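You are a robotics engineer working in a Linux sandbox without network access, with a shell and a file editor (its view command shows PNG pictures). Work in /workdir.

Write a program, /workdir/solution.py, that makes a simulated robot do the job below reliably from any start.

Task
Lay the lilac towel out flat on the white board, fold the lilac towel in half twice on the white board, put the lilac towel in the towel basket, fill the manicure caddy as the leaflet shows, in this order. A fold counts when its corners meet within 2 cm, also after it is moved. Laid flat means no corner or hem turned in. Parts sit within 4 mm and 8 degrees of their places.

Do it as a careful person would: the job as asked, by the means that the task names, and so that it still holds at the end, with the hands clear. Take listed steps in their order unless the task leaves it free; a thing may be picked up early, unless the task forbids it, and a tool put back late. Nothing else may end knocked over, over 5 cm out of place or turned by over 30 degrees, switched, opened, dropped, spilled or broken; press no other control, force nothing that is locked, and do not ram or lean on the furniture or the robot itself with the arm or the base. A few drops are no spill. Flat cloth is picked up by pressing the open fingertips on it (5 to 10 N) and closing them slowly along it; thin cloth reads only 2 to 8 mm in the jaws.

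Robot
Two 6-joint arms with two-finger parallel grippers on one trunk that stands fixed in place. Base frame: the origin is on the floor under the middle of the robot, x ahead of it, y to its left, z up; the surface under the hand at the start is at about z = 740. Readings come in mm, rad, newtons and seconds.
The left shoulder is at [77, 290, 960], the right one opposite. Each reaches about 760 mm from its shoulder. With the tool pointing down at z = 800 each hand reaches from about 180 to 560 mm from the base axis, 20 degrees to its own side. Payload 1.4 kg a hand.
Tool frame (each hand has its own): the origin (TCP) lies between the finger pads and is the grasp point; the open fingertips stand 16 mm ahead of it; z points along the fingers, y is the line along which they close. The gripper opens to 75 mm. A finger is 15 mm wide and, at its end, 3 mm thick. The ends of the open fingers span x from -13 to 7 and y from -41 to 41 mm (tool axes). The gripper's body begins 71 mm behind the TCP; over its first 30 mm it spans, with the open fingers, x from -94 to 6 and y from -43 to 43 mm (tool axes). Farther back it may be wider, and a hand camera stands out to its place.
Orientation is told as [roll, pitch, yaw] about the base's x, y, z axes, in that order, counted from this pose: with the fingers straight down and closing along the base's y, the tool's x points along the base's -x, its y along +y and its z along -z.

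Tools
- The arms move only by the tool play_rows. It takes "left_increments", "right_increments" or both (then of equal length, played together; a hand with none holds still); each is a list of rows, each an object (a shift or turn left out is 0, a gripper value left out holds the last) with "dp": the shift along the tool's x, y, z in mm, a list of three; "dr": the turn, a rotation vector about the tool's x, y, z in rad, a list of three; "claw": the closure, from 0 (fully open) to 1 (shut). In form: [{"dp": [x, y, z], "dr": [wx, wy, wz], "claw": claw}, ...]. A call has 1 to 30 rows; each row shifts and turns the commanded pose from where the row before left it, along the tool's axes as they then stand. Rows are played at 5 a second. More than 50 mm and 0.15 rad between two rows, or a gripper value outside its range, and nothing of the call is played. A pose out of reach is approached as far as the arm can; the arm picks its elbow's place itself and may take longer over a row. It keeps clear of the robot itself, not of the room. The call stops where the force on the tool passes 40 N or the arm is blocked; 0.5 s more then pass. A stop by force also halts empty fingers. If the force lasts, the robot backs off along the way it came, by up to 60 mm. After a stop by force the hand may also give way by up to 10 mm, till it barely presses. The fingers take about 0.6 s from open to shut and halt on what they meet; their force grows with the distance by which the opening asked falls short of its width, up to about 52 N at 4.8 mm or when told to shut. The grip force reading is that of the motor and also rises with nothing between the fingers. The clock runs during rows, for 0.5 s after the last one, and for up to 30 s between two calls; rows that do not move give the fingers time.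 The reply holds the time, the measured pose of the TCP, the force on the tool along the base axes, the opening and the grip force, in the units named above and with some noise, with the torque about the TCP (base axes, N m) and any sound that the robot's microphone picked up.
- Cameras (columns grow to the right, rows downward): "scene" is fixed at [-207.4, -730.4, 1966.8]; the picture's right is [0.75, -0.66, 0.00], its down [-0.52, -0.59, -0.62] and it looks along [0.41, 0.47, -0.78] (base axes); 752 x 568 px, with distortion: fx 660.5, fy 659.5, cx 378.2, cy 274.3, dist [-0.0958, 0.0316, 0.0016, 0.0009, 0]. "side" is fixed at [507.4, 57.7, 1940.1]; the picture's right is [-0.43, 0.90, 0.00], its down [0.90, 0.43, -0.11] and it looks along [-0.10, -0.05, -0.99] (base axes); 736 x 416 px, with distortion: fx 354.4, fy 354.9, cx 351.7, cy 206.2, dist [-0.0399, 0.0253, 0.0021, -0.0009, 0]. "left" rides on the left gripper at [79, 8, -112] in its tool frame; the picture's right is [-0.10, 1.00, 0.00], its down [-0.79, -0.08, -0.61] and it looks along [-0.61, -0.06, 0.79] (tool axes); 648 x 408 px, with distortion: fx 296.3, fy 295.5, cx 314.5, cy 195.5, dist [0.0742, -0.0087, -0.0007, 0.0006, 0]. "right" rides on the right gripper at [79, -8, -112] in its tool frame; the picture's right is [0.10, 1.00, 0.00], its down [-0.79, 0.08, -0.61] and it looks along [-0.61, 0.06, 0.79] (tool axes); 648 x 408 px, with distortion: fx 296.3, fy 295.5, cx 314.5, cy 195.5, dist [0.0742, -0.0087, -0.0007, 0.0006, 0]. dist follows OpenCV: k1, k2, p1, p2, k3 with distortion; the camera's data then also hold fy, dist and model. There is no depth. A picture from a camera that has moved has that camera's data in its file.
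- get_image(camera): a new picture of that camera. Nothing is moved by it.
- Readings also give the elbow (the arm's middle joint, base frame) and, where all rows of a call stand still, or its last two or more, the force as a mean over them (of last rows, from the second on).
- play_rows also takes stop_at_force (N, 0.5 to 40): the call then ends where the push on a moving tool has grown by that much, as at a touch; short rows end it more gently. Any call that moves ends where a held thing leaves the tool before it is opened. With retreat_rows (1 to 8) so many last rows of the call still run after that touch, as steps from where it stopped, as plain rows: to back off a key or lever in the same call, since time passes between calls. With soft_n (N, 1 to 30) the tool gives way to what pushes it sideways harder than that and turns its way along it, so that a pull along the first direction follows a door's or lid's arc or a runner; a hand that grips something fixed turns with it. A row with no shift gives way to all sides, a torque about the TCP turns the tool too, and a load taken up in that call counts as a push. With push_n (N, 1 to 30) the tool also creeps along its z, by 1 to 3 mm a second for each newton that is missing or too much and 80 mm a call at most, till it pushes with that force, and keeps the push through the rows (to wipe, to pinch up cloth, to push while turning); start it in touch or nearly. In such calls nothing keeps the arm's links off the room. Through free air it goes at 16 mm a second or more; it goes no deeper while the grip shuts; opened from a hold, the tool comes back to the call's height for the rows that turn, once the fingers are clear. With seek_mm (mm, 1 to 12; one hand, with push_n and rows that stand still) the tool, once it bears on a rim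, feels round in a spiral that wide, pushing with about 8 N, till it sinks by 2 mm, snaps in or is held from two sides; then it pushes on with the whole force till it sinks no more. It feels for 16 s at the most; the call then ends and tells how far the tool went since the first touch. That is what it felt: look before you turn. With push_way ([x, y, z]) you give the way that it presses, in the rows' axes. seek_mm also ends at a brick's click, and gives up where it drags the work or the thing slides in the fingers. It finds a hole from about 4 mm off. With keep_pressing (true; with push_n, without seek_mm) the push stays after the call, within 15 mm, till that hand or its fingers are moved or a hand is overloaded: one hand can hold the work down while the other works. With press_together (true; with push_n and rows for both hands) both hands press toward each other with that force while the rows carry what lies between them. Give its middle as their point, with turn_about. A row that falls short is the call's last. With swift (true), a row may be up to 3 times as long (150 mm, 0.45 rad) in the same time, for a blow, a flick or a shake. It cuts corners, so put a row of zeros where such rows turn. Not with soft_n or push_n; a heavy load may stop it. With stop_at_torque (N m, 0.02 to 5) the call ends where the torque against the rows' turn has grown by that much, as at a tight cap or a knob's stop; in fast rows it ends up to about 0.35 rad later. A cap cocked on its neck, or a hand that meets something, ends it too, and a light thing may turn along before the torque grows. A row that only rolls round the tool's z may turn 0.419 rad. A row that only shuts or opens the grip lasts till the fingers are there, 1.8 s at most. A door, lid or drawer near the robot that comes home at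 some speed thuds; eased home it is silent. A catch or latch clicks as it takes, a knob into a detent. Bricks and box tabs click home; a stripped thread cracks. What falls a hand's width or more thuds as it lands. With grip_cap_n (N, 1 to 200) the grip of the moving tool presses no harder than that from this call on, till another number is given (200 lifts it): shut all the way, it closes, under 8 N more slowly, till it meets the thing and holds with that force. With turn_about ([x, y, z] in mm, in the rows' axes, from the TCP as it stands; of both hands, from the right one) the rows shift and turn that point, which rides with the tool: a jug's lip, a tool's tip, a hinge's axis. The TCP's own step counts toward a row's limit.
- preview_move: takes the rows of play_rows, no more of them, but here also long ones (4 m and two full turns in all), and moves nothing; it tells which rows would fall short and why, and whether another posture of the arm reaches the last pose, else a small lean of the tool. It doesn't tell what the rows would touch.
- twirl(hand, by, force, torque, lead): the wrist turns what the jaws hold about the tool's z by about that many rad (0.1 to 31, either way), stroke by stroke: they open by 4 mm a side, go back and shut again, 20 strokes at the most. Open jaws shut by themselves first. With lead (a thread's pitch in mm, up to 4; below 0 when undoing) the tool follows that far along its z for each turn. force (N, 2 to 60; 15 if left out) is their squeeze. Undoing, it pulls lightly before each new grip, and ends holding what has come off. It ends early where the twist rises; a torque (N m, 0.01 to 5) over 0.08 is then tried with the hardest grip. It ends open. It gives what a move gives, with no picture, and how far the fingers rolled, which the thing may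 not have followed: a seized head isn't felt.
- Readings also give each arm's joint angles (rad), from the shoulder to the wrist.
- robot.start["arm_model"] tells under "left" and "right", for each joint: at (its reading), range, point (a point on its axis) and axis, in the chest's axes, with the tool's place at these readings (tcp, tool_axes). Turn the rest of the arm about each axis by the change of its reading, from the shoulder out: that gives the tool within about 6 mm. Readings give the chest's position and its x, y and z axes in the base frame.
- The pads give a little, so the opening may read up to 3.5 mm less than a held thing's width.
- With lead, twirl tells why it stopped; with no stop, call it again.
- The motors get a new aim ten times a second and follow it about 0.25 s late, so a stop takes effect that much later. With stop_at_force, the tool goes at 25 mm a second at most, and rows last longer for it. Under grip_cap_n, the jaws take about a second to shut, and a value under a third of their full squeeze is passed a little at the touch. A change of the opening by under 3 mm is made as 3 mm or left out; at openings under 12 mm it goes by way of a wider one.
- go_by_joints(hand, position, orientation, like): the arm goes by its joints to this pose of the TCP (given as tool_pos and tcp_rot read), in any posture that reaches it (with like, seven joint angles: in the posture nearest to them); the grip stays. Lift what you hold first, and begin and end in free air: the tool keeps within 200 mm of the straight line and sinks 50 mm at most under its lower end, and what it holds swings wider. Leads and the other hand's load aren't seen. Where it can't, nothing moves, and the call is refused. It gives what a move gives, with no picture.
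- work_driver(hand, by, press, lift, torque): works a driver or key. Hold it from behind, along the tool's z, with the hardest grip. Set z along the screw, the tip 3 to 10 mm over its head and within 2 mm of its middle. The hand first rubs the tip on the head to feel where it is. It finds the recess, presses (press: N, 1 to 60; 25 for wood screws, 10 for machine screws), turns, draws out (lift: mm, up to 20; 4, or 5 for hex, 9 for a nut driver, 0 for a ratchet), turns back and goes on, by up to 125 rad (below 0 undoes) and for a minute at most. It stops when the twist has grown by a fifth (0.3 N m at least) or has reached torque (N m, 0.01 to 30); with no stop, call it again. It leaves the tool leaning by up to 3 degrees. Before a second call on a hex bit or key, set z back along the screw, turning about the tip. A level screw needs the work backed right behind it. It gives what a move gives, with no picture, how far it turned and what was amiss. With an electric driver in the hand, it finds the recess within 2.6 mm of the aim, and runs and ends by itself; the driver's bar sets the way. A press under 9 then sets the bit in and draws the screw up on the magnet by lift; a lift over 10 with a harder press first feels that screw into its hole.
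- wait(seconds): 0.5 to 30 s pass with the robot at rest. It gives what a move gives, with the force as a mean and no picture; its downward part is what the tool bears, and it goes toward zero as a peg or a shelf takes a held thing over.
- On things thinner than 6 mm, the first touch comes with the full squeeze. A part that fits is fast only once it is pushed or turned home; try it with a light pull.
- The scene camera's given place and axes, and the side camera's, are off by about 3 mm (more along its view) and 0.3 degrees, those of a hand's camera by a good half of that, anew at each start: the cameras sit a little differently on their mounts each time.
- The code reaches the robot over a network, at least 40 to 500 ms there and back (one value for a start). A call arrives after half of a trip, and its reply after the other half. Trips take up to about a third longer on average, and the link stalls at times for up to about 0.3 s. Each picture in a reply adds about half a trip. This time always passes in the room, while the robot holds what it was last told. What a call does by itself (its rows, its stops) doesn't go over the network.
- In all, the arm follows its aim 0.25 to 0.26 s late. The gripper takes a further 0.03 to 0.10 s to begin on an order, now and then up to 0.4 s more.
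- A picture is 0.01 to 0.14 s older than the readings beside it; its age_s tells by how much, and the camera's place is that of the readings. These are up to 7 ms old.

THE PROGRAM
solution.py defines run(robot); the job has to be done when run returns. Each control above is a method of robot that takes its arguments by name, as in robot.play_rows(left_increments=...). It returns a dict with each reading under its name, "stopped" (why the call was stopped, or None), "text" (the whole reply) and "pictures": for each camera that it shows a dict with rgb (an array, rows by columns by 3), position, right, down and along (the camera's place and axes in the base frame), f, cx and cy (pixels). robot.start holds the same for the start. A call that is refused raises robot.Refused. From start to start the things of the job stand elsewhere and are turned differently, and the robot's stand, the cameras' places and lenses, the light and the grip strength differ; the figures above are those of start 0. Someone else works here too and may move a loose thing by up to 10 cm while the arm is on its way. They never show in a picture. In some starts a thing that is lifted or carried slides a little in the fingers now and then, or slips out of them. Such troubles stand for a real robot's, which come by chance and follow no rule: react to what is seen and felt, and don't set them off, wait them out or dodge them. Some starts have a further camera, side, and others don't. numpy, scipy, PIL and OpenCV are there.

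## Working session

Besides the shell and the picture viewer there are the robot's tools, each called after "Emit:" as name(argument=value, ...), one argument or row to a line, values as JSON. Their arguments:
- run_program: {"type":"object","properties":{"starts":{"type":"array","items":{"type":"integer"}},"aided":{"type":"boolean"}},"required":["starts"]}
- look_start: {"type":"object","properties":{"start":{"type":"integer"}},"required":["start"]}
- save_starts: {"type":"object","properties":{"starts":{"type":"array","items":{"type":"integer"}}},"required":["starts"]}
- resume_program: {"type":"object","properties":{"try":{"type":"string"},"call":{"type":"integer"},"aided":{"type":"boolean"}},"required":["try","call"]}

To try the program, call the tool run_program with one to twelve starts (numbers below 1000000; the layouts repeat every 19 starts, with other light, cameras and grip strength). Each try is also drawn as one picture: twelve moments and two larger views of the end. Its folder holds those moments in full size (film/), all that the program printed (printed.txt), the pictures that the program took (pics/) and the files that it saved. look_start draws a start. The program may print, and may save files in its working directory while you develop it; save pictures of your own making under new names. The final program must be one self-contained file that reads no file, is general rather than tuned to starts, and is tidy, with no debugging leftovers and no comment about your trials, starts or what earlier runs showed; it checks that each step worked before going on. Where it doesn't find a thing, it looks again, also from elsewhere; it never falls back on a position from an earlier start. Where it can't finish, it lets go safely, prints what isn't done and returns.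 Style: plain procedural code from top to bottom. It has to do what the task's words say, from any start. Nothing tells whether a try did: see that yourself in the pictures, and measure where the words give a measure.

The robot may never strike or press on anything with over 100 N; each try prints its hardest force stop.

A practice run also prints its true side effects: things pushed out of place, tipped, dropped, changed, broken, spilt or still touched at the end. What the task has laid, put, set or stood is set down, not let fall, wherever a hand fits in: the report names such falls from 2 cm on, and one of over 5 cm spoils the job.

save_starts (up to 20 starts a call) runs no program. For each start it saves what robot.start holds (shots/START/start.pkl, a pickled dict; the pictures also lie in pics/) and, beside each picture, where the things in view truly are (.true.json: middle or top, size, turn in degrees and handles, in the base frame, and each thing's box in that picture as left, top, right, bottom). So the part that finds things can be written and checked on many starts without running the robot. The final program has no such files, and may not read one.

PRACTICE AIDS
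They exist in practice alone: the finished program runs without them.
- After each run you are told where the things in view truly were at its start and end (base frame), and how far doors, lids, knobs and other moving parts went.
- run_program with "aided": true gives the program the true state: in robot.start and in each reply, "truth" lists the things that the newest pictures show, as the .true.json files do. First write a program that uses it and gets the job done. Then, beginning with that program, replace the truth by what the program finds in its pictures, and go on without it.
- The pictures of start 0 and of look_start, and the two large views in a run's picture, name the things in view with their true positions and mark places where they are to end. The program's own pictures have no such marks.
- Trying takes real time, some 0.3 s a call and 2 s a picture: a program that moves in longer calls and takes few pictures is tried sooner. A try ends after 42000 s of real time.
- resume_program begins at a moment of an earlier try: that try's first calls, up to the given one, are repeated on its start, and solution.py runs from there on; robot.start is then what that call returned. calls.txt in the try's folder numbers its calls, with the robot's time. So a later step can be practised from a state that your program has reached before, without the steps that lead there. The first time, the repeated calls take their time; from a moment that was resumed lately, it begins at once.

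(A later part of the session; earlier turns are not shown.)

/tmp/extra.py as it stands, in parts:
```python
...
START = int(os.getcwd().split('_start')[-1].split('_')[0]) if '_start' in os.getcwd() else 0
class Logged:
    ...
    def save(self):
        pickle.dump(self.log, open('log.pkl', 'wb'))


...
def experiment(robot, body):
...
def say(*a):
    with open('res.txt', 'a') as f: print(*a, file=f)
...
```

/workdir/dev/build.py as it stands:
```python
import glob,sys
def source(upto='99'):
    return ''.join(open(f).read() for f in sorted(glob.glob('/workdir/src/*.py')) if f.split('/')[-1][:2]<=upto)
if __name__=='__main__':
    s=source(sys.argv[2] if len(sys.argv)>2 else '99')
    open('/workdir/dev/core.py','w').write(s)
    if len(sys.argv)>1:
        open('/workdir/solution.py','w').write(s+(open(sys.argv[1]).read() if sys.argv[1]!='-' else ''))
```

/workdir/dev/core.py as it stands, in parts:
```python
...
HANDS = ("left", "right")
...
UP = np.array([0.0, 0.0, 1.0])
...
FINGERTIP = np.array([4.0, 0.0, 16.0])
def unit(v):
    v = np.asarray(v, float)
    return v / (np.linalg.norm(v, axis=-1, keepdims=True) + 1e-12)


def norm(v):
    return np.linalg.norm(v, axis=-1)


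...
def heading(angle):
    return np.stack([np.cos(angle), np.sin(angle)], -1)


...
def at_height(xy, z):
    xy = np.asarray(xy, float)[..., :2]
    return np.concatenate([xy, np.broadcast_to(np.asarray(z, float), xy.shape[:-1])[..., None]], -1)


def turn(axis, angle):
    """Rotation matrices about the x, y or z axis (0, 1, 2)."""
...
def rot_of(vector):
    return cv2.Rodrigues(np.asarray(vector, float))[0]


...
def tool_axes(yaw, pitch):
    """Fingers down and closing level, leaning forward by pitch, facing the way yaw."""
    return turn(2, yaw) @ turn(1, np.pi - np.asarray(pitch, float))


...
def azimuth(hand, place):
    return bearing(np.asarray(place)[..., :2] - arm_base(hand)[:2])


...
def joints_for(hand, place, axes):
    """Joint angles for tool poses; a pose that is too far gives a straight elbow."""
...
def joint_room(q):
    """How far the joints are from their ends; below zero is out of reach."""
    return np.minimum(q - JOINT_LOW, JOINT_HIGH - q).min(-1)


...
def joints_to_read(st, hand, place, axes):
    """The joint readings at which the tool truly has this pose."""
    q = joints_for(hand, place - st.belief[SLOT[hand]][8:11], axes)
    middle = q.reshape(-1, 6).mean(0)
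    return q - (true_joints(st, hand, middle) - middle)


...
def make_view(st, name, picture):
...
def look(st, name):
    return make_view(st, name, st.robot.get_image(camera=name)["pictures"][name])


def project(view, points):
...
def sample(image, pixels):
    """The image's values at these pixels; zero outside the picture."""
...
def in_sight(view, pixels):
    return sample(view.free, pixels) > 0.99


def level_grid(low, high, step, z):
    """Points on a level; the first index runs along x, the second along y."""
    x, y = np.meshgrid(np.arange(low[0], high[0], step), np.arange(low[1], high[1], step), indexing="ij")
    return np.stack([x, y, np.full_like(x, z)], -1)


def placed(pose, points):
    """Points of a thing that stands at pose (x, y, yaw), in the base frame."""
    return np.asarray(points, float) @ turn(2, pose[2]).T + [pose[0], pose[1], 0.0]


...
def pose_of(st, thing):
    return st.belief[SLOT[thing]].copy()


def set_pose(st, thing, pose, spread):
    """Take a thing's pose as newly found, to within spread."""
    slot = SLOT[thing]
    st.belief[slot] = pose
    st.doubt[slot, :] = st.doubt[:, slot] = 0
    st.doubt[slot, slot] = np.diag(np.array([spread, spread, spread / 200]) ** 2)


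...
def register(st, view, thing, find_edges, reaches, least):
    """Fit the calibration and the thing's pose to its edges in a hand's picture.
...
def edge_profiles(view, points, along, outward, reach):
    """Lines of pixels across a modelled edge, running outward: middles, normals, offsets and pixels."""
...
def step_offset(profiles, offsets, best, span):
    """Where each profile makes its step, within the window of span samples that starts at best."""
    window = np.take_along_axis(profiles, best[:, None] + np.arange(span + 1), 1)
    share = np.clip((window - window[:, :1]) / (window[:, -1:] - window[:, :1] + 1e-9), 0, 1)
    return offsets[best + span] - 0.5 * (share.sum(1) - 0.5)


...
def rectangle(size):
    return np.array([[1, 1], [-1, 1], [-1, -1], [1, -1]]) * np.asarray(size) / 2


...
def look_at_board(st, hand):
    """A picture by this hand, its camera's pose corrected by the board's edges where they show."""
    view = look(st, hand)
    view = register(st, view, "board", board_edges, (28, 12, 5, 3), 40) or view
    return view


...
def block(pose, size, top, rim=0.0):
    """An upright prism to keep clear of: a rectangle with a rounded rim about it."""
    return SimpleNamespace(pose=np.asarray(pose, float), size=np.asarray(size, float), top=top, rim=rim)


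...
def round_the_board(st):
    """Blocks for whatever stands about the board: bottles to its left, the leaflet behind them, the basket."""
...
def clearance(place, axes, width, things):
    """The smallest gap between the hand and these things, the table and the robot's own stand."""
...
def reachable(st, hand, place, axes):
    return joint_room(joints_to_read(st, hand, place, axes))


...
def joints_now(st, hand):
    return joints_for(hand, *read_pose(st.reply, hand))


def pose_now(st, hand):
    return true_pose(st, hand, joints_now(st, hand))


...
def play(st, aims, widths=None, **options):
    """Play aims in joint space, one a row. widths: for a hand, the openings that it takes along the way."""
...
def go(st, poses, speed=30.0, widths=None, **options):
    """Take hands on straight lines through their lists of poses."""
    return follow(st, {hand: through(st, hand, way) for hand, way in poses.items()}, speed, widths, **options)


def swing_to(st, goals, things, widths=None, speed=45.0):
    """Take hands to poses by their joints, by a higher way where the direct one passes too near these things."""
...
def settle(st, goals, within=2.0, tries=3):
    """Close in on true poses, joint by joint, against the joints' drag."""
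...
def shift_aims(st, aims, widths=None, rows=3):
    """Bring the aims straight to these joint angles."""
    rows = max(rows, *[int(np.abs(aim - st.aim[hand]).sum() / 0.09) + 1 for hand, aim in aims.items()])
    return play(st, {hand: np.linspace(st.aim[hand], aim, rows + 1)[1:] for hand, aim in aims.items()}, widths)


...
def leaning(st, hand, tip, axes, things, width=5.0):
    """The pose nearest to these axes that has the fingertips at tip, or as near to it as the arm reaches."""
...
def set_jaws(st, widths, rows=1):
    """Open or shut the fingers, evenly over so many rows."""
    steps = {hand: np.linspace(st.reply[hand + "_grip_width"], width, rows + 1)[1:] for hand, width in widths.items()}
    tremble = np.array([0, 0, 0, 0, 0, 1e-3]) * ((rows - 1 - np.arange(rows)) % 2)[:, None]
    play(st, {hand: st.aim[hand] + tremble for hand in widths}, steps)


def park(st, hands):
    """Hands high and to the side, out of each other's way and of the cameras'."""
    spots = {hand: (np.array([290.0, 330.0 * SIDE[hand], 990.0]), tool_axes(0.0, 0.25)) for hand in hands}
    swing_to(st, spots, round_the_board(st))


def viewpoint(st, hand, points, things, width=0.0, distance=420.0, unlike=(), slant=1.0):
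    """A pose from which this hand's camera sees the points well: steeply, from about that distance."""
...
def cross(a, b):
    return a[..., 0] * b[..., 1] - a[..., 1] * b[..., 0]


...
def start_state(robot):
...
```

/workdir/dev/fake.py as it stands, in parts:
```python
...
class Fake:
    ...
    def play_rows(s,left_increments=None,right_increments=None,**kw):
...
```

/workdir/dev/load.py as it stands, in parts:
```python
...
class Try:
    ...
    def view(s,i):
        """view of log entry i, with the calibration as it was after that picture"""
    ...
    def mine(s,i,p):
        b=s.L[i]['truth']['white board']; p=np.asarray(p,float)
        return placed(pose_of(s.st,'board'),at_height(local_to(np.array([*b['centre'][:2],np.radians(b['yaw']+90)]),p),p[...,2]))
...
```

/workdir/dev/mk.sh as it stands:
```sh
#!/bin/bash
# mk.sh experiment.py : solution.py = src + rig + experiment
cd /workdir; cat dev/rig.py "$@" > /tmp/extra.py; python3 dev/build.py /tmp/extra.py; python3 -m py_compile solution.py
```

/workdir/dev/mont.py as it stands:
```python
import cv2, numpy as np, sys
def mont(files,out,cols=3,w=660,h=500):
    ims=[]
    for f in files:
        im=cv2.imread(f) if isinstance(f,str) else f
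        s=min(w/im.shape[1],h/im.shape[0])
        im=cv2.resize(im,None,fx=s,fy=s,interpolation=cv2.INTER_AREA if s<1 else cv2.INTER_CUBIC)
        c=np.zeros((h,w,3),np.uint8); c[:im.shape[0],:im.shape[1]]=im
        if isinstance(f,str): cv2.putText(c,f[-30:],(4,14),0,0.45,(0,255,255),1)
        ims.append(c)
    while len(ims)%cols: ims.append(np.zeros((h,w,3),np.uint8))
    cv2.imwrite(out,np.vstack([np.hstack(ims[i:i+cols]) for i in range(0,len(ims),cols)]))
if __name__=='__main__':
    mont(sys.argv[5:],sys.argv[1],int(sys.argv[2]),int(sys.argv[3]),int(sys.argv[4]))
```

View /workdir/v/m1.png

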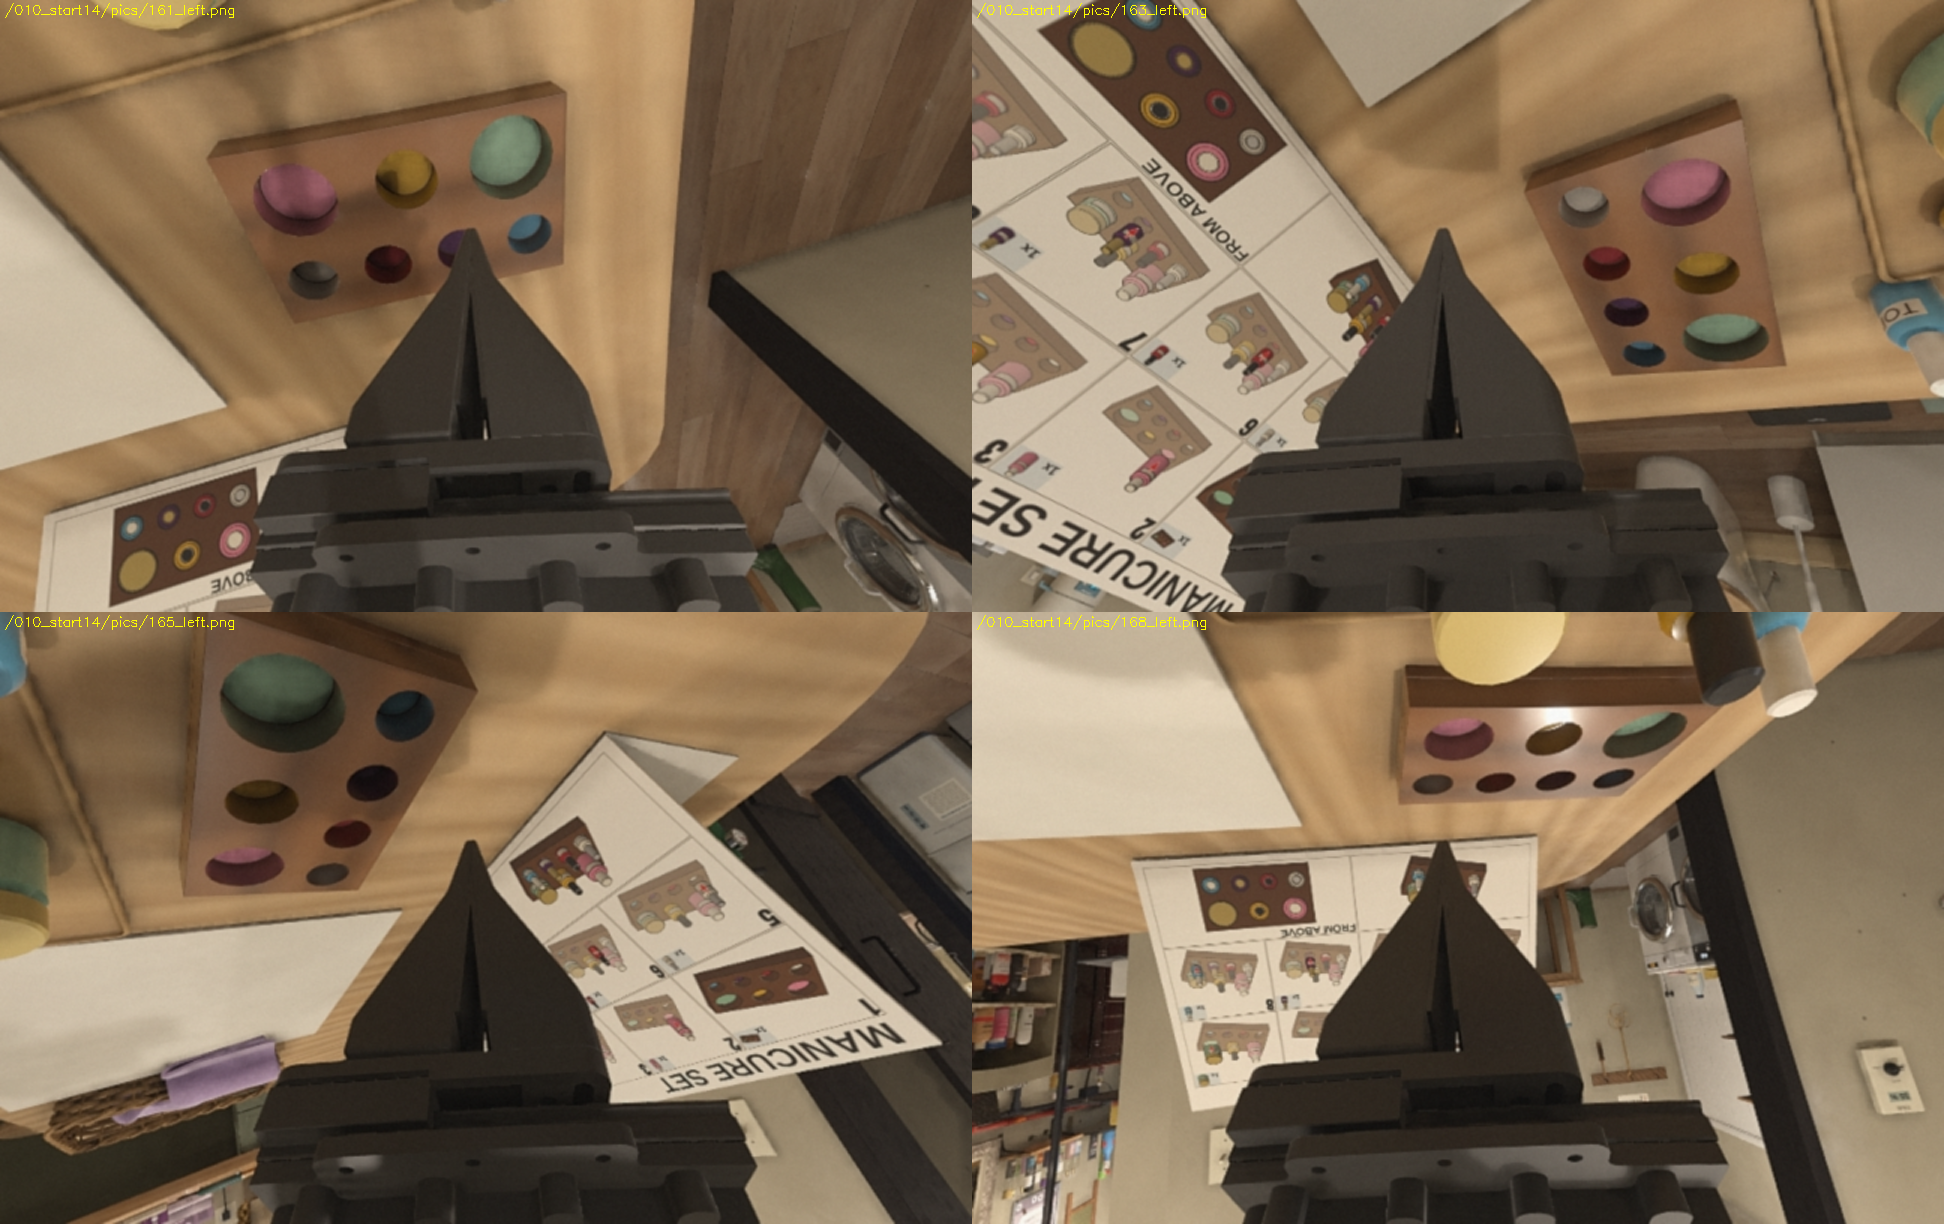

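```bash
cd /workdir; python3 dev/build.py; cat > dev/t18.py <<'E'
from load import *
K={'remover bottle':(40,90,(-60,26),22),'cuticle oil bottle':(32,82,(0,26),20),'hand cream pot':(46,54,(60,26),46),'base coat bottle':(27,72,(-69,-26),16),'red lacquer bottle':(27,72,(-23,-26),16),'plum lacquer bottle':(27,72,(23,-26),16),'top coat bottle':(27,72,(69,-26),16)}
def things(k):
    T={}
    for c in ('side','scene','left','right'):
        for t in json.load(open(f'/workdir/shots/{k}/pics/000_{c}.true.json'))['things']:
            if 'centre' in t: T[t['name']]=t
    return T
if __name__=='__main__':
  for k in range(19):
    T=things(k); st=start_state(SimpleNamespace(start=pickle.load(open(f'/workdir/shots/{k}/start.pkl','rb'))))
    if 'manicure caddy' not in T or any(n not in T for n in K): print(k,'missing',[n for n in list(K)+['manicure caddy'] if n not in T]); continue
    c=T['manicure caddy']; C=np.array([*c['centre'][:2],np.radians(c['yaw'])])
    pos={n:np.array([*T[n]['centre'][:2],T[n]['foot_top_z'][0]]) for n in K}
    lf=[t for n,t in T.items() if 'leaf' in n]
    s='%2d caddy %s lf %s '%(k,c['centre'][:2],(lf[0]['centre'][:2],lf[0]['yaw']) if lf else None)
    for n,(d,h,hole,cap) in K.items():
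        obs=[block([*pos[m][:2],0],(0,0),pos[m][2]+K[m][1]*f,r) for m in K if m!=n for f,r in ((1,K[m][3]/2),(0.7,K[m][0]/2))]+[block(C,(184,112),766)]
        goal=placed(C,[*hole,744]); res=[]
        for foot in (pos[n],goal):
            lean,yaw=np.meshgrid(np.arange(-4,20)*0.05,np.arange(-24,25)*0.1,indexing='ij'); R=tool_axes(yaw+azimuth('left',foot),lean); p=np.broadcast_to(foot+UP*(h-10),lean.shape+(3,))
            q=joints_for('left',p,R); q2=joints_for('left',p+UP*75,R)
            ok=(joint_room(q)>0.07)&(joint_room(q2)>0.03); g=clearance(p,R,cap+20,obs)
            res.append(np.where(ok,g,-99).max(1))
        both=np.minimum(*res); good=np.flatnonzero(both>5)
        s+='| %s '%(('%.2f..%.2f'%((good[0]-4)*.05,(good[-1]-4)*.05)) if len(good) else 'NONE %.0f'%both.max())
        pos[n]=goal
    print(s)
E
cd dev; python3 t18.py
```

```text
 0 caddy [568.0, 299.0] lf None | -0.20..0.95 | -0.20..0.95 | -0.20..0.95 | -0.20..0.95 | -0.20..0.95 | -0.20..0.95 | -0.20..0.95 
 1 caddy [530.0, 380.0] lf None | 0.35..0.95 | -0.20..0.95 | -0.20..0.95 | 0.40..0.95 | -0.20..0.95 | -0.20..0.95 | -0.20..0.95 
 2 caddy [548.0, 429.0] lf None | 0.45..0.95 | -0.20..0.95 | -0.20..0.95 | -0.20..0.95 | -0.05..0.95 | -0.20..0.95 | -0.10..0.95 
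 3 caddy [627.0, 321.0] lf None | 0.60..0.95 | 0.55..0.95 | 0.75..0.95 | -0.20..0.95 | 0.35..0.95 | 0.35..0.95 | 0.40..0.95 
 4 caddy [436.0, 485.0] lf ([716.0, 424.0], -88.0) | -0.20..0.95 | -0.20..0.95 | -0.20..0.95 | -0.20..0.95 | -0.20..0.95 | -0.20..0.95 | -0.20..0.95 
 5 caddy [569.0, 372.0] lf None | 0.40..0.95 | 0.35..0.95 | 0.40..0.95 | -0.20..0.95 | -0.20..0.95 | -0.20..0.95 | -0.20..0.95 
 6 caddy [499.0, 412.0] lf ([690.0, 248.0], -88.0) | -0.20..0.95 | -0.20..0.95 | -0.20..0.85 | -0.20..0.95 | -0.20..0.95 | -0.20..0.95 | -0.20..0.95 
 7 caddy [569.0, 476.0] lf None | 0.45..0.95 | 0.45..0.95 | 0.60..0.95 | -0.20..0.95 | -0.20..0.95 | -0.20..0.95 | -0.20..0.95 
 8 caddy [592.0, 502.0] lf None | 0.70..0.95 | 0.55..0.95 | 0.40..0.95 | 0.55..0.95 | 0.45..0.95 | -0.20..0.95 | 0.25..0.95 
 9 caddy [484.0, 443.0] lf None | -0.20..0.95 | -0.20..0.95 | -0.20..0.95 | -0.20..0.05 | -0.20..0.95 | -0.20..0.95 | -0.20..0.95 
10 caddy [506.0, 326.0] lf None | -0.20..0.95 | -0.20..0.95 | -0.20..0.95 | -0.20..0.05 | -0.20..0.75 | -0.20..0.75 | -0.20..0.95 
11 caddy [551.0, 392.0] lf None | 0.35..0.95 | -0.20..0.95 | -0.20..0.95 | -0.20..0.95 | -0.20..0.95 | -0.20..0.95 | -0.20..0.95 
12 caddy [579.0, 328.0] lf None | -0.20..0.95 | -0.20..0.95 | 0.50..0.70 | -0.20..0.95 | -0.15..0.95 | 0.40..0.95 | 0.55..0.80 
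13 caddy [498.0, 423.0] lf ([708.0, 305.0], -94.0) | -0.20..0.95 | -0.20..0.95 | -0.20..0.95 | -0.20..0.05 | -0.20..0.95 | -0.20..0.95 | -0.15..0.95 
14 caddy [555.0, 358.0] lf None | -0.20..0.95 | -0.20..0.95 | -0.20..0.95 | 0.25..0.95 | -0.15..0.85 | -0.20..0.95 | 0.35..0.95 
15 caddy [628.0, 373.0] lf None | 0.60..0.95 | 0.60..0.95 | 0.70..0.95 | 0.40..0.95 | 0.40..0.95 | 0.40..0.95 | 0.40..0.95 
16 caddy [615.0, 298.0] lf None | 0.55..0.95 | 0.55..0.95 | 0.65..0.95 | -0.20..0.95 | -0.20..0.95 | -0.20..0.95 | 0.35..0.95 
17 caddy [490.0, 520.0] lf None | -0.20..0.95 | -0.20..0.95 | -0.20..0.95 | -0.20..0.15 | -0.20..0.95 | -0.15..0.95 | 0.40..0.95 
18 caddy [584.0, 400.0] lf None | 0.50..0.95 | 0.45..0.95 | 0.45..0.95 | -0.20..0.95 | -0.20..0.95 | -0.20..0.95 | -0.20..0.95 
```

```bash
cd /workdir; cat > src/70_caddy.py <<'E'
# ---------------------------------------------------------------- seeing the caddy and the bottles

CADDY_SIZE = np.array([184.0, 112.0])
CADDY_Z, SOCKET_Z, SOCKET_PLAY = 766.0, 744.0, 1.2


def kind(name, socket, tiers):
    """tiers: radius and top of each of a bottle's cylinders, from its foot up."""
    return SimpleNamespace(name=name, socket=np.array(socket, float), tiers=np.array(tiers, float),
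                           radius=tiers[0][0], cap=tiers[-1][0], height=tiers[-1][1], foot=None, placed=False)


def leaflet_order():
    lacquer = ((13.5, 44), (8, 72))
    return [kind("remover", (-60, 26), ((20, 66), (11, 90))),
            kind("cuticle oil", (0, 26), ((16, 55), (10, 82))),
            kind("hand cream", (60, 26), ((23, 40), (23, 54))),
            kind("base coat", (-69, -26), lacquer),
            kind("red lacquer", (-23, -26), lacquer),
            kind("plum lacquer", (23, -26), lacquer),
            kind("top coat", (69, -26), lacquer)]


def ring(count):
    return at_height(heading(np.arange(count) * 2 * np.pi / count), 0.0)


def hide_bottle(view, bottle, foot):
    for (radius, top), low in zip(bottle.tiers, np.r_[0, bottle.tiers[:-1, 1]]):
        points = np.concatenate([foot + ring(16) * (radius + 3) + z * UP for z in (low - 2, top + 2)])
        if ((points - view.place) @ view.axes[:, 2]).min() > 20:
            cv2.fillConvexPoly(view.free, cv2.convexHull(np.int32(project(view, points))), 0)


def strongest_steps(view, points, along, outward, reach, least=0.12):
    """Where the colour changes most across a modelled edge: which points have such a place, its pixel, the normal."""
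    middle, normals, offsets, lines = edge_profiles(view, points, along, outward, reach)
    colours, free, span = sample(view.soft, lines) + 8.0, in_sight(view, lines), 8
    logs = np.log(colours)
    change = logs[:, span:] - logs[:, :-span]
    rise = norm(change - 0.55 * change.mean(-1, keepdims=True)) * (free[:, span:] & free[:, :-span])
    best = (rise * np.exp(-0.5 * ((offsets[span:] - span / 4) / (1.5 * reach)) ** 2)).argmax(1)
    rows = np.arange(len(points))
    good = (rise[rows, best] > least) & free[:, len(offsets) // 2 - 6:len(offsets) // 2 + 7].all(1)
    blend = (colours * (colours[rows, best + span] - colours[rows, best])[:, None]).sum(-1)
    return good, middle + step_offset(blend, offsets, best, span)[:, None] * normals, normals


def caddy_edges(bottles):
    """The edge finder for the caddy's outline and the rims of its empty sockets."""
    corners = at_height(rectangle(CADDY_SIZE), CADDY_Z)
    points = [np.linspace(a, b, 22)[1:-1] for a, b in zip(corners, np.roll(corners, -1, 0))]
    ways = [np.repeat(unit(np.roll(corners, -1, 0) - corners), 20, 0)]
    for bottle in bottles:
        if not bottle.placed:
            points.append(at_height(bottle.socket, CADDY_Z) + ring(24) * (bottle.radius + SOCKET_PLAY))
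            ways.append(np.cross(UP, ring(24)))
    points, ways = np.concatenate(points), np.concatenate(ways)

    def find_edges(view, pose, reach):
        along = ways @ turn(2, pose[2]).T
        good, found, normals = strongest_steps(view, placed(pose, points), along, np.cross(along, UP), reach)
        return points[good], found[good], normals[good]

    return find_edges
E
cat > src/80_fill.py <<'E'
# ---------------------------------------------------------------- filling the caddy

GRIP_BELOW_TOP = 9.0


def bottle_blocks(st, bottle):
    """What the hand has to keep clear of while it handles this bottle."""
    things = [block(pose_of(st, "caddy"), CADDY_SIZE, CADDY_Z - 6)]
    for other in st.bottles:
        if other is not bottle and other.foot is not None:
            things += [block([*other.foot[:2], 0], (0, 0), other.foot[2] + top, radius) for radius, top in other.tiers]
    board = pose_of(st, "board")
    return things + [block([*placed(board, [x + 200, 270, 0])[:2], board[2]], (400, 640), top)
                     for x, top in ((225, 800), (255, 900), (285, 1010))]


def jaws_for(bottle):
    return min(2 * bottle.cap + 22, 70.0)


def plan_grip(st, bottle, feet):
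    """Tool axes of one lean, for taking the bottle at the first place and for standing it at the second; or None."""
    things = bottle_blocks(st, bottle)
    lean, yaw = np.meshgrid(np.arange(-2, 20) * 0.05, np.arange(-24, 25) * 0.1, indexing="ij")
    choices, costs = [], []
    for foot in feet:
        axes = tool_axes(yaw + azimuth("left", foot), lean)
        place = np.broadcast_to(foot + (bottle.height - GRIP_BELOW_TOP) * UP, lean.shape + (3,))
        room = np.minimum(reachable(st, "left", place, axes), reachable(st, "left", place + 60 * UP, axes) + 0.03)
        gap = clearance(place, axes, jaws_for(bottle), things)
        cost = 0.25 * np.abs(yaw) + 3 * np.maximum(0.3 - room, 0) + np.maximum(16 - gap, 0) / 12
        choices.append(axes)
        costs.append(np.where((room > 0.07) & (gap > 3), cost, np.inf))
    total = sum(cost.min(1) for cost in costs) + np.abs(lean[:, 0] - 0.2)
    row = total.argmin()
    return [axes[row, cost[row].argmin()] for axes, cost in zip(choices, costs)] if np.isfinite(total[row]) else None
E
cat > dev/e5.py <<'E'
NAMES={'remover':'remover bottle','cuticle oil':'cuticle oil bottle','hand cream':'hand cream pot','base coat':'base coat bottle','red lacquer':'red lacquer bottle','plum lacquer':'plum lacquer bottle','top coat':'top coat bottle'}
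def true_foot(st,b):
    t=st.robot.known[NAMES[b.name]]; return np.array([*t['centre'][:2],t['centre'][2]-b.height/2])
def true_hole(st,b):
    c=st.robot.known['manicure caddy']; return placed([*c['centre'][:2],np.radians(c['yaw'])],at_height(b.socket,CADDY_Z))
def rel(st,b): return (true_foot(st,b)-true_hole(st,b)).round(1).tolist(), st.robot.known[NAMES[b.name]]['tilt']
def look_at_caddy(st,held=None,foot=None):
    v=look(st,'left')
    for b in st.bottles: hide_bottle(v,b,foot if b is held else b.foot)
    return register(st,v,'caddy',caddy_edges(st.bottles),(9,5,3),35)
def body(st):
    robot=st.robot; h='left'; st.bottles=leaflet_order()
    b=robot.known['white board']; set_pose(st,'board',[*b['centre'][:2],np.radians(b['yaw']+90)],5)
    for n in HANDS: register(st,make_view(st,n,robot.start['pictures'][n]),'board',board_edges,(28,12,5,3),40)
    park(st,HANDS); things=round_the_board(st); B=pose_of(st,'board'); seen=[]
    robot.tag='board'
    for k in range(2):
        swing_to(st,{h:viewpoint(st,h,placed(B,level_grid((-200,-240),(201,241),80,745).reshape(-1,3)),things,unlike=seen)},things,{h:0.}); seen.append(look_at_board(st,h).place)
    robot.tag='overview'; seen=[]; pts=placed(B,level_grid((-220,230),(201,561),55,770).reshape(-1,3))
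    for k in range(3):
        swing_to(st,{h:viewpoint(st,h,pts,things,unlike=seen,distance=400)},things,{h:0.}); seen.append(look_at_board(st,h).place)
    swing_to(st,{h:(np.array([300.,60,1000]),tool_axes(-0.6,0.2))},things); look(st,'scene')
    if 'side' in robot.start['pictures']: look(st,'side')
    robot.tag='leaflet'; swing_to(st,{h:(np.array([B[0]+80,300,1000]),tool_axes(0,0.75))},things); look(st,h)
    c=robot.known['manicure caddy']; set_pose(st,'caddy',[*mine(st,c['centre'])[:2],np.radians(c['yaw'])+B[2]-np.radians(b['yaw']+90)],4)
    for b in st.bottles: b.foot=mine(st,true_foot(st,b))
    robot.tag='caddy'; seen=[]
    for k in range(2):
        P=viewpoint(st,h,placed(pose_of(st,'caddy'),at_height(rectangle(CADDY_SIZE+20),766)),things,distance=230,unlike=seen); swing_to(st,{h:P},things); seen.append(P[0]); say('caddy',look_at_caddy(st) is not None,pose_of(st,'caddy')[:2]-mine(st,c['centre'])[:2])
    mode=START%3
    for b in st.bottles:
        robot.tag='hover '+b.name; things=bottle_blocks(st,b); goal=placed(pose_of(st,'caddy'),at_height(b.socket,SOCKET_Z)); b.foot=mine(st,true_foot(st,b))
        plan=plan_grip(st,b,(b.foot,goal))
        if plan is None: say('no plan',b.name); continue
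        R,R2=plan; p=b.foot+(b.height-GRIP_BELOW_TOP)*UP; w=jaws_for(b); lean=np.arcsin(-R[2,0])
        high=lambda p,R: leaning(st,h,at_height(p+R@FINGERTIP,845+b.height-GRIP_BELOW_TOP-14),R,things,w)
        swing_to(st,{h:high(p,R)},things,{h:w}); look_at_board(st,h)
        go(st,{h:[(p+36*UP,R)]},20); look(st,h)
        go(st,{h:[(p,R)]},12); settle(st,{h:(p,R)},1.5,2); robot.tag='around '+b.name; look(st,h); f0=true_foot(st,b)
        play(st,{h:np.array([st.aim[h]]*6)},{h:0.0},grip_cap_n=22); robot.tag='gripped '+b.name; look(st,h)
        s='%s lean %.2f t=%.0f w=%.1f F=%.0f moved %s'%(b.name,lean,st.reply['t'],st.reply['left_grip_width'],st.reply['left_grip_force'],(true_foot(st,b)-f0).tolist())
        go(st,{h:[(p+40*UP,R),high(p,R)]},22); robot.tag='held '+b.name; look(st,h)
        p2=goal+(b.height-GRIP_BELOW_TOP)*UP
        swing_to(st,{h:high(p2,R2)},things); robot.tag='over '+b.name
        foot=lambda: pose_now(st,h)[0]+pose_now(st,h)[1]@R2.T@(goal-p2)
        ok=look_at_caddy(st,b,foot()) is not None
        go(st,{h:[(p2+34*UP,R2)]},16); robot.tag='near '+b.name; ok2=look_at_caddy(st,b,foot()) is not None
        say(s,'reg',ok,ok2,'first',rel(st,b))
        p2=pose_now(st,h)[0]-(true_foot(st,b)-true_hole(st,b))      # the TCP with the foot on the socket's mouth
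        if mode==0:
            want=p2+5*UP; errs=[]
            for k in range(6):
                done=settle(st,{h:(want,R2)},0.6,1); errs.append((pose_now(st,h)[0]-want).round(1).tolist())
                if done: break
            say('   settle',errs,rel(st,b)); look(st,h)
            shift_aims(st,{h:st.aim[h]+joints_to_read(st,h,p2-9*UP,R2)-joints_to_read(st,h,want,R2)},rows=4); say('   down',(pose_now(st,h)[0]-p2).round(1),rel(st,b))
        if mode==1:
            off=np.r_[heading(st.bottles.index(b)*2.4+START)*2.5,0]; fwd=unit(np.cross(R2[:,1],UP)); th=0.2; r=b.radius; L=(b.height-GRIP_BELOW_TOP)*UP
            pose=lambda f,z,a: (p2+off-L+fwd*f+z*UP+rot_of(-R2[:,1]*a)@L, rot_of(-R2[:,1]*a)@R2)
            go(st,{h:[pose(3.5,r*th+4,th)]},8); say('   tilted off',off,rel(st,b)); look(st,h)
            go(st,{h:[pose(3.5,-4,th)]},4); say('   touch',rel(st,b))
            go(st,{h:[pose(-4,-7,th),pose(-1,-11,0)]},4); say('   in',(pose_now(st,h)[0]-p2).round(1),rel(st,b))
        if mode==2:
            off=np.r_[heading(st.bottles.index(b)*2.4+START)*2.5,0]
            go(st,{h:[(p2+off+5*UP,R2)]},8); go(st,{h:[(p2+off-4*UP,R2)]},4); say('   touch off',off,rel(st,b)); t0=st.reply['t']
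            if rel(st,b)[0][2]>-2:
                if st.bottles.index(b)%2:
                    st.reply=robot.play_rows(left_increments=[{}]*3,push_n=4,seek_mm=6,push_way=(pose_now(st,h)[1].T@-UP).tolist()); st.aim[h]=joints_now(st,h); st.adrift[h]=True
                    say('   seek',st.reply['t']-t0,st.reply['text'][:160].replace('\n',' '),rel(st,b))
                else:
                    a=np.arange(28)*0.8; pts=p2+off-6*UP+np.c_[heading(a)*np.minimum(1+a*0.6,8)[:,None],0*a]
                    play(st,{h:st.aim[h]+joints_to_read(st,h,pts,R2)-joints_to_read(st,h,p2+off-4*UP,R2)}); say('   wiggle',rel(st,b))
        for k in range(5):
            if rel(st,b)[0][2]<-3: break
            p2=pose_now(st,h)[0]-(true_foot(st,b)-true_hole(st,b)); go(st,{h:[(p2+7*UP,R2)]},8)
            p2=pose_now(st,h)[0]-(true_foot(st,b)-true_hole(st,b)); go(st,{h:[(p2+3*UP,R2)]},4); settle(st,{h:(p2+3*UP,R2)},0.8,3); e=rel(st,b); go(st,{h:[(p2-9*UP,R2)]},4); say('   again',e,rel(st,b))
        if rel(st,b)[0][2]>-3: say('FAILED'); return
        p,R=pose_now(st,h); go(st,{h:[(p-(rel(st,b)[0][2]+24)*UP,R)]},6); e=rel(st,b); robot.tag='seated '+b.name; look(st,h)
        set_jaws(st,{h:w},3); p,R=pose_now(st,h); go(st,{h:[(p+35*UP,R),high(p,R)]},20); b.placed=True; b.foot=goal; robot.tag='left '+b.name
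        say('   seated',e,'left',rel(st,b),look_at_caddy(st) is not None,robot.known['manicure caddy']['centre'],robot.known['manicure caddy']['yaw']); robot.save()
def run(robot): experiment(robot,body)
E
python3 dev/build.py; cat > dev/t19.py <<'E'
from load import *
T=Try('/workdir/runs/010_start14'); ims=[]
for i in T.shots[-4:]:
    v=T.view(i); st=T.st; c=T.L[i]['truth']['manicure caddy']; b=T.L[i]['truth']['white board']
    set_pose(st,'caddy',[*T.mine(i,c['centre'])[:2],np.radians(c['yaw'])+pose_of(st,'board')[2]-np.radians(b['yaw']+90)],4); C0=pose_of(st,'caddy')
    f=caddy_edges(leaflet_order()); v2=register(st,v,'caddy',f,(9,5,3),35); print(v2 is not None,pose_of(st,'caddy')-C0)
    v=v2 or v; pts,found,nr=f(v,pose_of(st,'caddy'),3); px=project(v,placed(pose_of(st,'caddy'),pts)); e=((found-px)*nr).sum(1); print(len(e),np.median(e[:60]).round(2),np.median(e[80:]).round(2),np.percentile(abs(e),[50,80]).round(2).tolist())
    im=cv2.resize(v.rgb[:,:,::-1],None,fx=3,fy=3,interpolation=cv2.INTER_CUBIC)
    for a,g in zip(px,found): cv2.circle(im,tuple(np.int32(a*3+1)),1,(0,255,0),-1); cv2.circle(im,tuple(np.int32(g*3+1)),1,(255,255,0),-1)
    m=np.int32(px.mean(0)*3); y0,x0=max(m[1]-300,0),max(m[0]-400,0); ims.append(im[y0:y0+600,x0:x0+800])
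mont(ims,'/workdir/v/m1.png',2,800,600)
E
cd dev; python3 t19.py
```

```text
False [0. 0. 0.]
77 -0.27 nan [2.02, 4.32]
False [0. 0. 0.]
123 1.69 -1.41 [3.07, 4.18]
False [0. 0. 0.]
152 0.5 1.83 [2.32, 4.53]
False [0. 0. 0.]
146 -2.13 -1.62 [2.74, 4.53]
numpy/_core/fromnumeric.py:3860: RuntimeWarning: Mean of empty slice.
  return _methods._mean(a, axis=axis, dtype=dtype,
numpy/_core/_methods.py:144: RuntimeWarning: invalid value encountered in scalar divide
  ret = ret.dtype.type(ret / rcount)
```

View /workdir/v/m1.png

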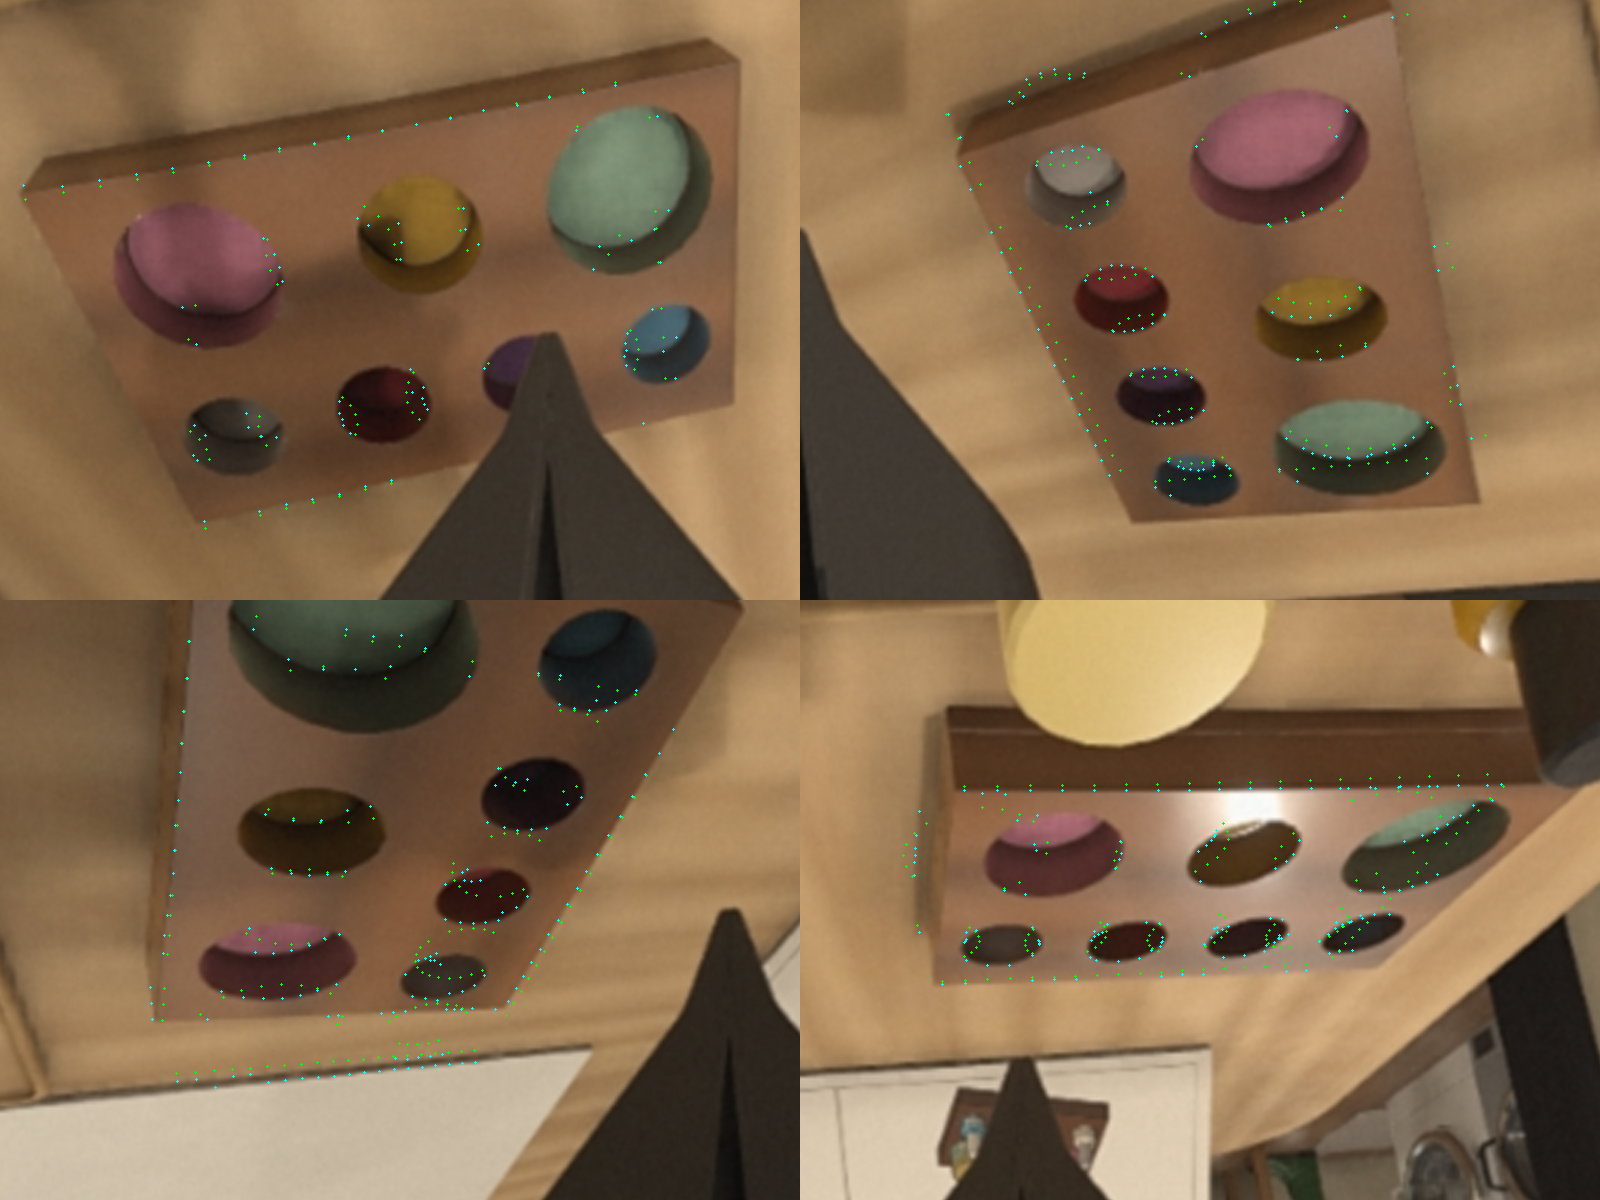

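```bash
cd /workdir; dev/mk.sh dev/e5.py; for k in 3 4 8; do RUN=11 timeout 200 python3 dev/fake.py $k; head -20 /tmp/fake_start$k/res.txt | cut -c1-200; done
```

```text
caddy False [0. 0.]
caddy False [0. 0.]
remover lean 0.65 t=48 w=2.0 F=0 moved [0.0, 0.0, 0.0] reg False False first ([-181.5, -153.7, -22.0], 0)
   settle [[-180.3, -76.3, -65.4], [-206.7, -68.5, -106.1], [-212.7, -65.8, -113.9], [-206.7, -67.4, -104.6], [-212.7, -65.6, -113.6], [-206.7, -67.3, -104.5]] ([-181.5, -153.7, -22.0], 0)
   down [-205.9  -67.1 -109.7] ([-181.5, -153.7, -22.0], 0)
   seated ([-181.5, -153.7, -22.0], 0) left ([-181.5, -153.7, -22.0], 0) False [627.0, 321.0, 753.0] -83.0
cuticle oil lean 0.65 t=85 w=2.0 F=0 moved [0.0, 0.0, 0.0] reg False False first ([-188.8, 55.8, -22.0], 0)
   settle [[-172.8, 18.8, -61.1], [-196.8, 12.8, -101.2], [-202.0, 10.5, -108.9], [-196.4, 13.3, -99.5], [-202.0, 10.6, -108.6], [-196.4, 13.3, -99.4]] ([-188.8, 55.8, -22.0], 0)
   down [-195.6   13.3 -105. ] ([-188.8, 55.8, -22.0], 0)
   seated ([-188.8, 55.8, -22.0], 0) left ([-188.8, 55.8, -22.0], 0) False [627.0, 321.0, 753.0] -83.0
hand cream lean 0.90 t=122 w=2.0 F=0 moved [0.0, 0.0, 0.0] reg False False first ([-205.1, 36.4, -22.0], 0)
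   settle [[-209.5, 43.5, -64.8], [-228.3, 45.9, -94.5], [-230.6, 47.5, -94.5], [-228.2, 45.9, -94.7], [-230.5, 47.5, -94.6], [-228.2, 45.9, -94.7]] ([-205.1, 36.4, -22.0], 0)
   down [-228.1   45.9  -99.8] ([-205.1, 36.4, -22.0], 0)
   seated ([-205.1, 36.4, -22.0], 0) left ([-205.1, 36.4, -22.0], 0) False [627.0, 321.0, 753.0] -83.0
base coat lean 0.40 t=158 w=2.0 F=0 moved [0.0, 0.0, 0.0] reg False False first ([-199.8, -110.3, -22.0], 0)
   settle [[-204.4, -65.3, -68.5], [-227.5, -62.1, -98.6], [-232.6, -60.4, -104.4], [-226.3, -61.8, -96.5], [-232.3, -60.3, -104.0], [-226.3, -61.8, -96.4]] ([-199.8, -110.3, -22.0], 0)
   down [-225.4  -61.6 -101.3] ([-199.8, -110.3, -22.0], 0)
   seated ([-199.8, -110.3, -22.0], 0) left ([-199.8, -110.3, -22.0], 0) False [627.0, 321.0, 753.0] -83.0
red lacquer lean 0.45 t=195 w=2.0 F=0 moved [0.0, 0.0, 0.0] reg False False first ([-216.4, 37.3, -22.0], 0)
   settle [[-207.0, 2.8, -67.0], [-228.5, -4.9, -97.9], [-232.8, -7.6, -103.7], [-227.3, -4.5, -95.8], [-232.6, -7.5, -103.3], [-227.2, -4.5, -95.7]] ([-216.4, 37.3, -22.0], 0)
caddy False [0. 0.]
caddy False [0. 0.]
remover lean 0.20 t=44 w=2.0 F=0 moved [0.0, 0.0, 0.0] reg False False first ([-95.0, -45.5, -22.0], 0)
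   tilted off [-1.6 -1.9  0. ] ([-95.0, -45.5, -22.0], 0)
   touch ([-95.0, -45.5, -22.0], 0)
   in [ -4.2  -2.8 -15.6] ([-95.0, -45.5, -22.0], 0)
   seated ([-95.0, -45.5, -22.0], 0) left ([-95.0, -45.5, -22.0], 0) False [436.0, 485.0, 753.0] 89.0
cuticle oil lean 0.20 t=76 w=2.0 F=0 moved [0.0, 0.0, 0.0] reg False False first ([-96.0, 44.5, -22.0], 0)
   tilted off [2.5 0.3 0. ] ([-96.0, 44.5, -22.0], 0)
   touch ([-96.0, 44.5, -22.0], 0)
   in [ -0.3  -0.  -15.5] ([-96.0, 44.5, -22.0], 0)
   seated ([-96.0, 44.5, -22.0], 0) left ([-96.0, 44.5, -22.0], 0) False [436.0, 485.0, 753.0] 89.0
hand cream lean 0.20 t=108 w=2.0 F=0 moved [0.0, 0.0, 0.0] reg False False first ([-84.1, -100.4, -22.0], 0)
   tilted off [-2.   1.5  0. ] ([-84.1, -100.4, -22.0], 0)
   touch ([-84.1, -100.4, -22.0], 0)
   in [-75.3 -56.3 -81.2] ([-84.1, -100.4, -22.0], 0)
   seated ([-84.1, -100.4, -22.0], 0) left ([-84.1, -100.4, -22.0], 0) False [436.0, 485.0, 753.0] 89.0
base coat lean 0.20 t=147 w=2.0 F=0 moved [0.0, 0.0, 0.0] reg False False first ([-217.8, 10.4, -22.0], 0)
   tilted off [ 0.5 -2.4  0. ] ([-217.8, 10.4, -22.0], 0)
   touch ([-217.8, 10.4, -22.0], 0)
caddy False [0. 0.]
caddy False [0. 0.]
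remover lean 0.75 t=47 w=2.0 F=0 moved [0.0, 0.0, 0.0] reg False False first ([-219.5, -172.5, -22.0], 0)
   touch off [-0.4  2.5  0. ] ([-219.5, -172.5, -22.0], 0)
   seated ([-219.5, -172.5, -22.0], 0) left ([-219.5, -172.5, -22.0], 0) False [592.0, 502.0, 753.0] -106.0
cuticle oil lean 0.65 t=90 w=2.0 F=0 moved [0.0, 0.0, 0.0] reg False False first ([-203.0, 35.2, -22.0], 0)
   touch off [-1.4 -2.1  0. ] ([-203.0, 35.2, -22.0], 0)
   seated ([-203.0, 35.2, -22.0], 0) left ([-203.0, 35.2, -22.0], 0) False [592.0, 502.0, 753.0] -106.0
hand cream lean 0.50 t=132 w=2.0 F=0 moved [0.0, 0.0, 0.0] reg False False first ([-186.5, 17.8, -22.0], 0)
   touch off [2.4 0.6 0. ] ([-186.5, 17.8, -22.0], 0)
   seated ([-186.5, 17.8, -22.0], 0) left ([-186.5, 17.8, -22.0], 0) False [592.0, 502.0, 753.0] -106.0
base coat lean 0.75 t=173 w=2.0 F=0 moved [0.0, 0.0, 0.0] reg False False first ([-296.0, -232.5, -26.0], 0)
   touch off [-2.2  1.2  0. ] ([-296.0, -232.5, -26.0], 0)
   seated ([-296.0, -232.5, -26.0], 0) left ([-296.0, -232.5, -26.0], 0) False [592.0, 502.0, 753.0] -106.0
red lacquer lean 0.55 t=215 w=2.0 F=0 moved [0.0, 0.0, 0.0] reg False False first ([-219.3, 0.7, -22.0], 0)
   touch off [ 0.8 -2.4  0. ] ([-219.3, 0.7, -22.0], 0)
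   seated ([-219.3, 0.7, -22.0], 0) left ([-219.3, 0.7, -22.0], 0) False [592.0, 502.0, 753.0] -106.0
plum lacquer lean 0.40 t=257 w=2.0 F=0 moved [0.0, 0.0, 0.0] reg False False first ([-228.7, -117.1, -22.0], 0)
   touch off [1.  2.3 0. ] ([-228.7, -117.1, -22.0], 0)
   seated ([-228.7, -117.1, -22.0], 0) left ([-228.7, -117.1, -22.0], 0) False [592.0, 502.0, 753.0] -106.0
```

```bash
cd /workdir; python3 - <<'E'
s=open('dev/e5.py').read()
s=s.replace("        p2=pose_now(st,h)[0]-(true_foot(st,b)-true_hole(st,b))      #","        if norm(np.array(rel(st,b)[0][:2]))>25: say('LOST'); return\n        p2=pose_now(st,h)[0]-(true_foot(st,b)-true_hole(st,b))      #")
open('dev/e5.py','w').write(s)
E
dev/mk.sh dev/e5.py
```

```text
(no output)
```

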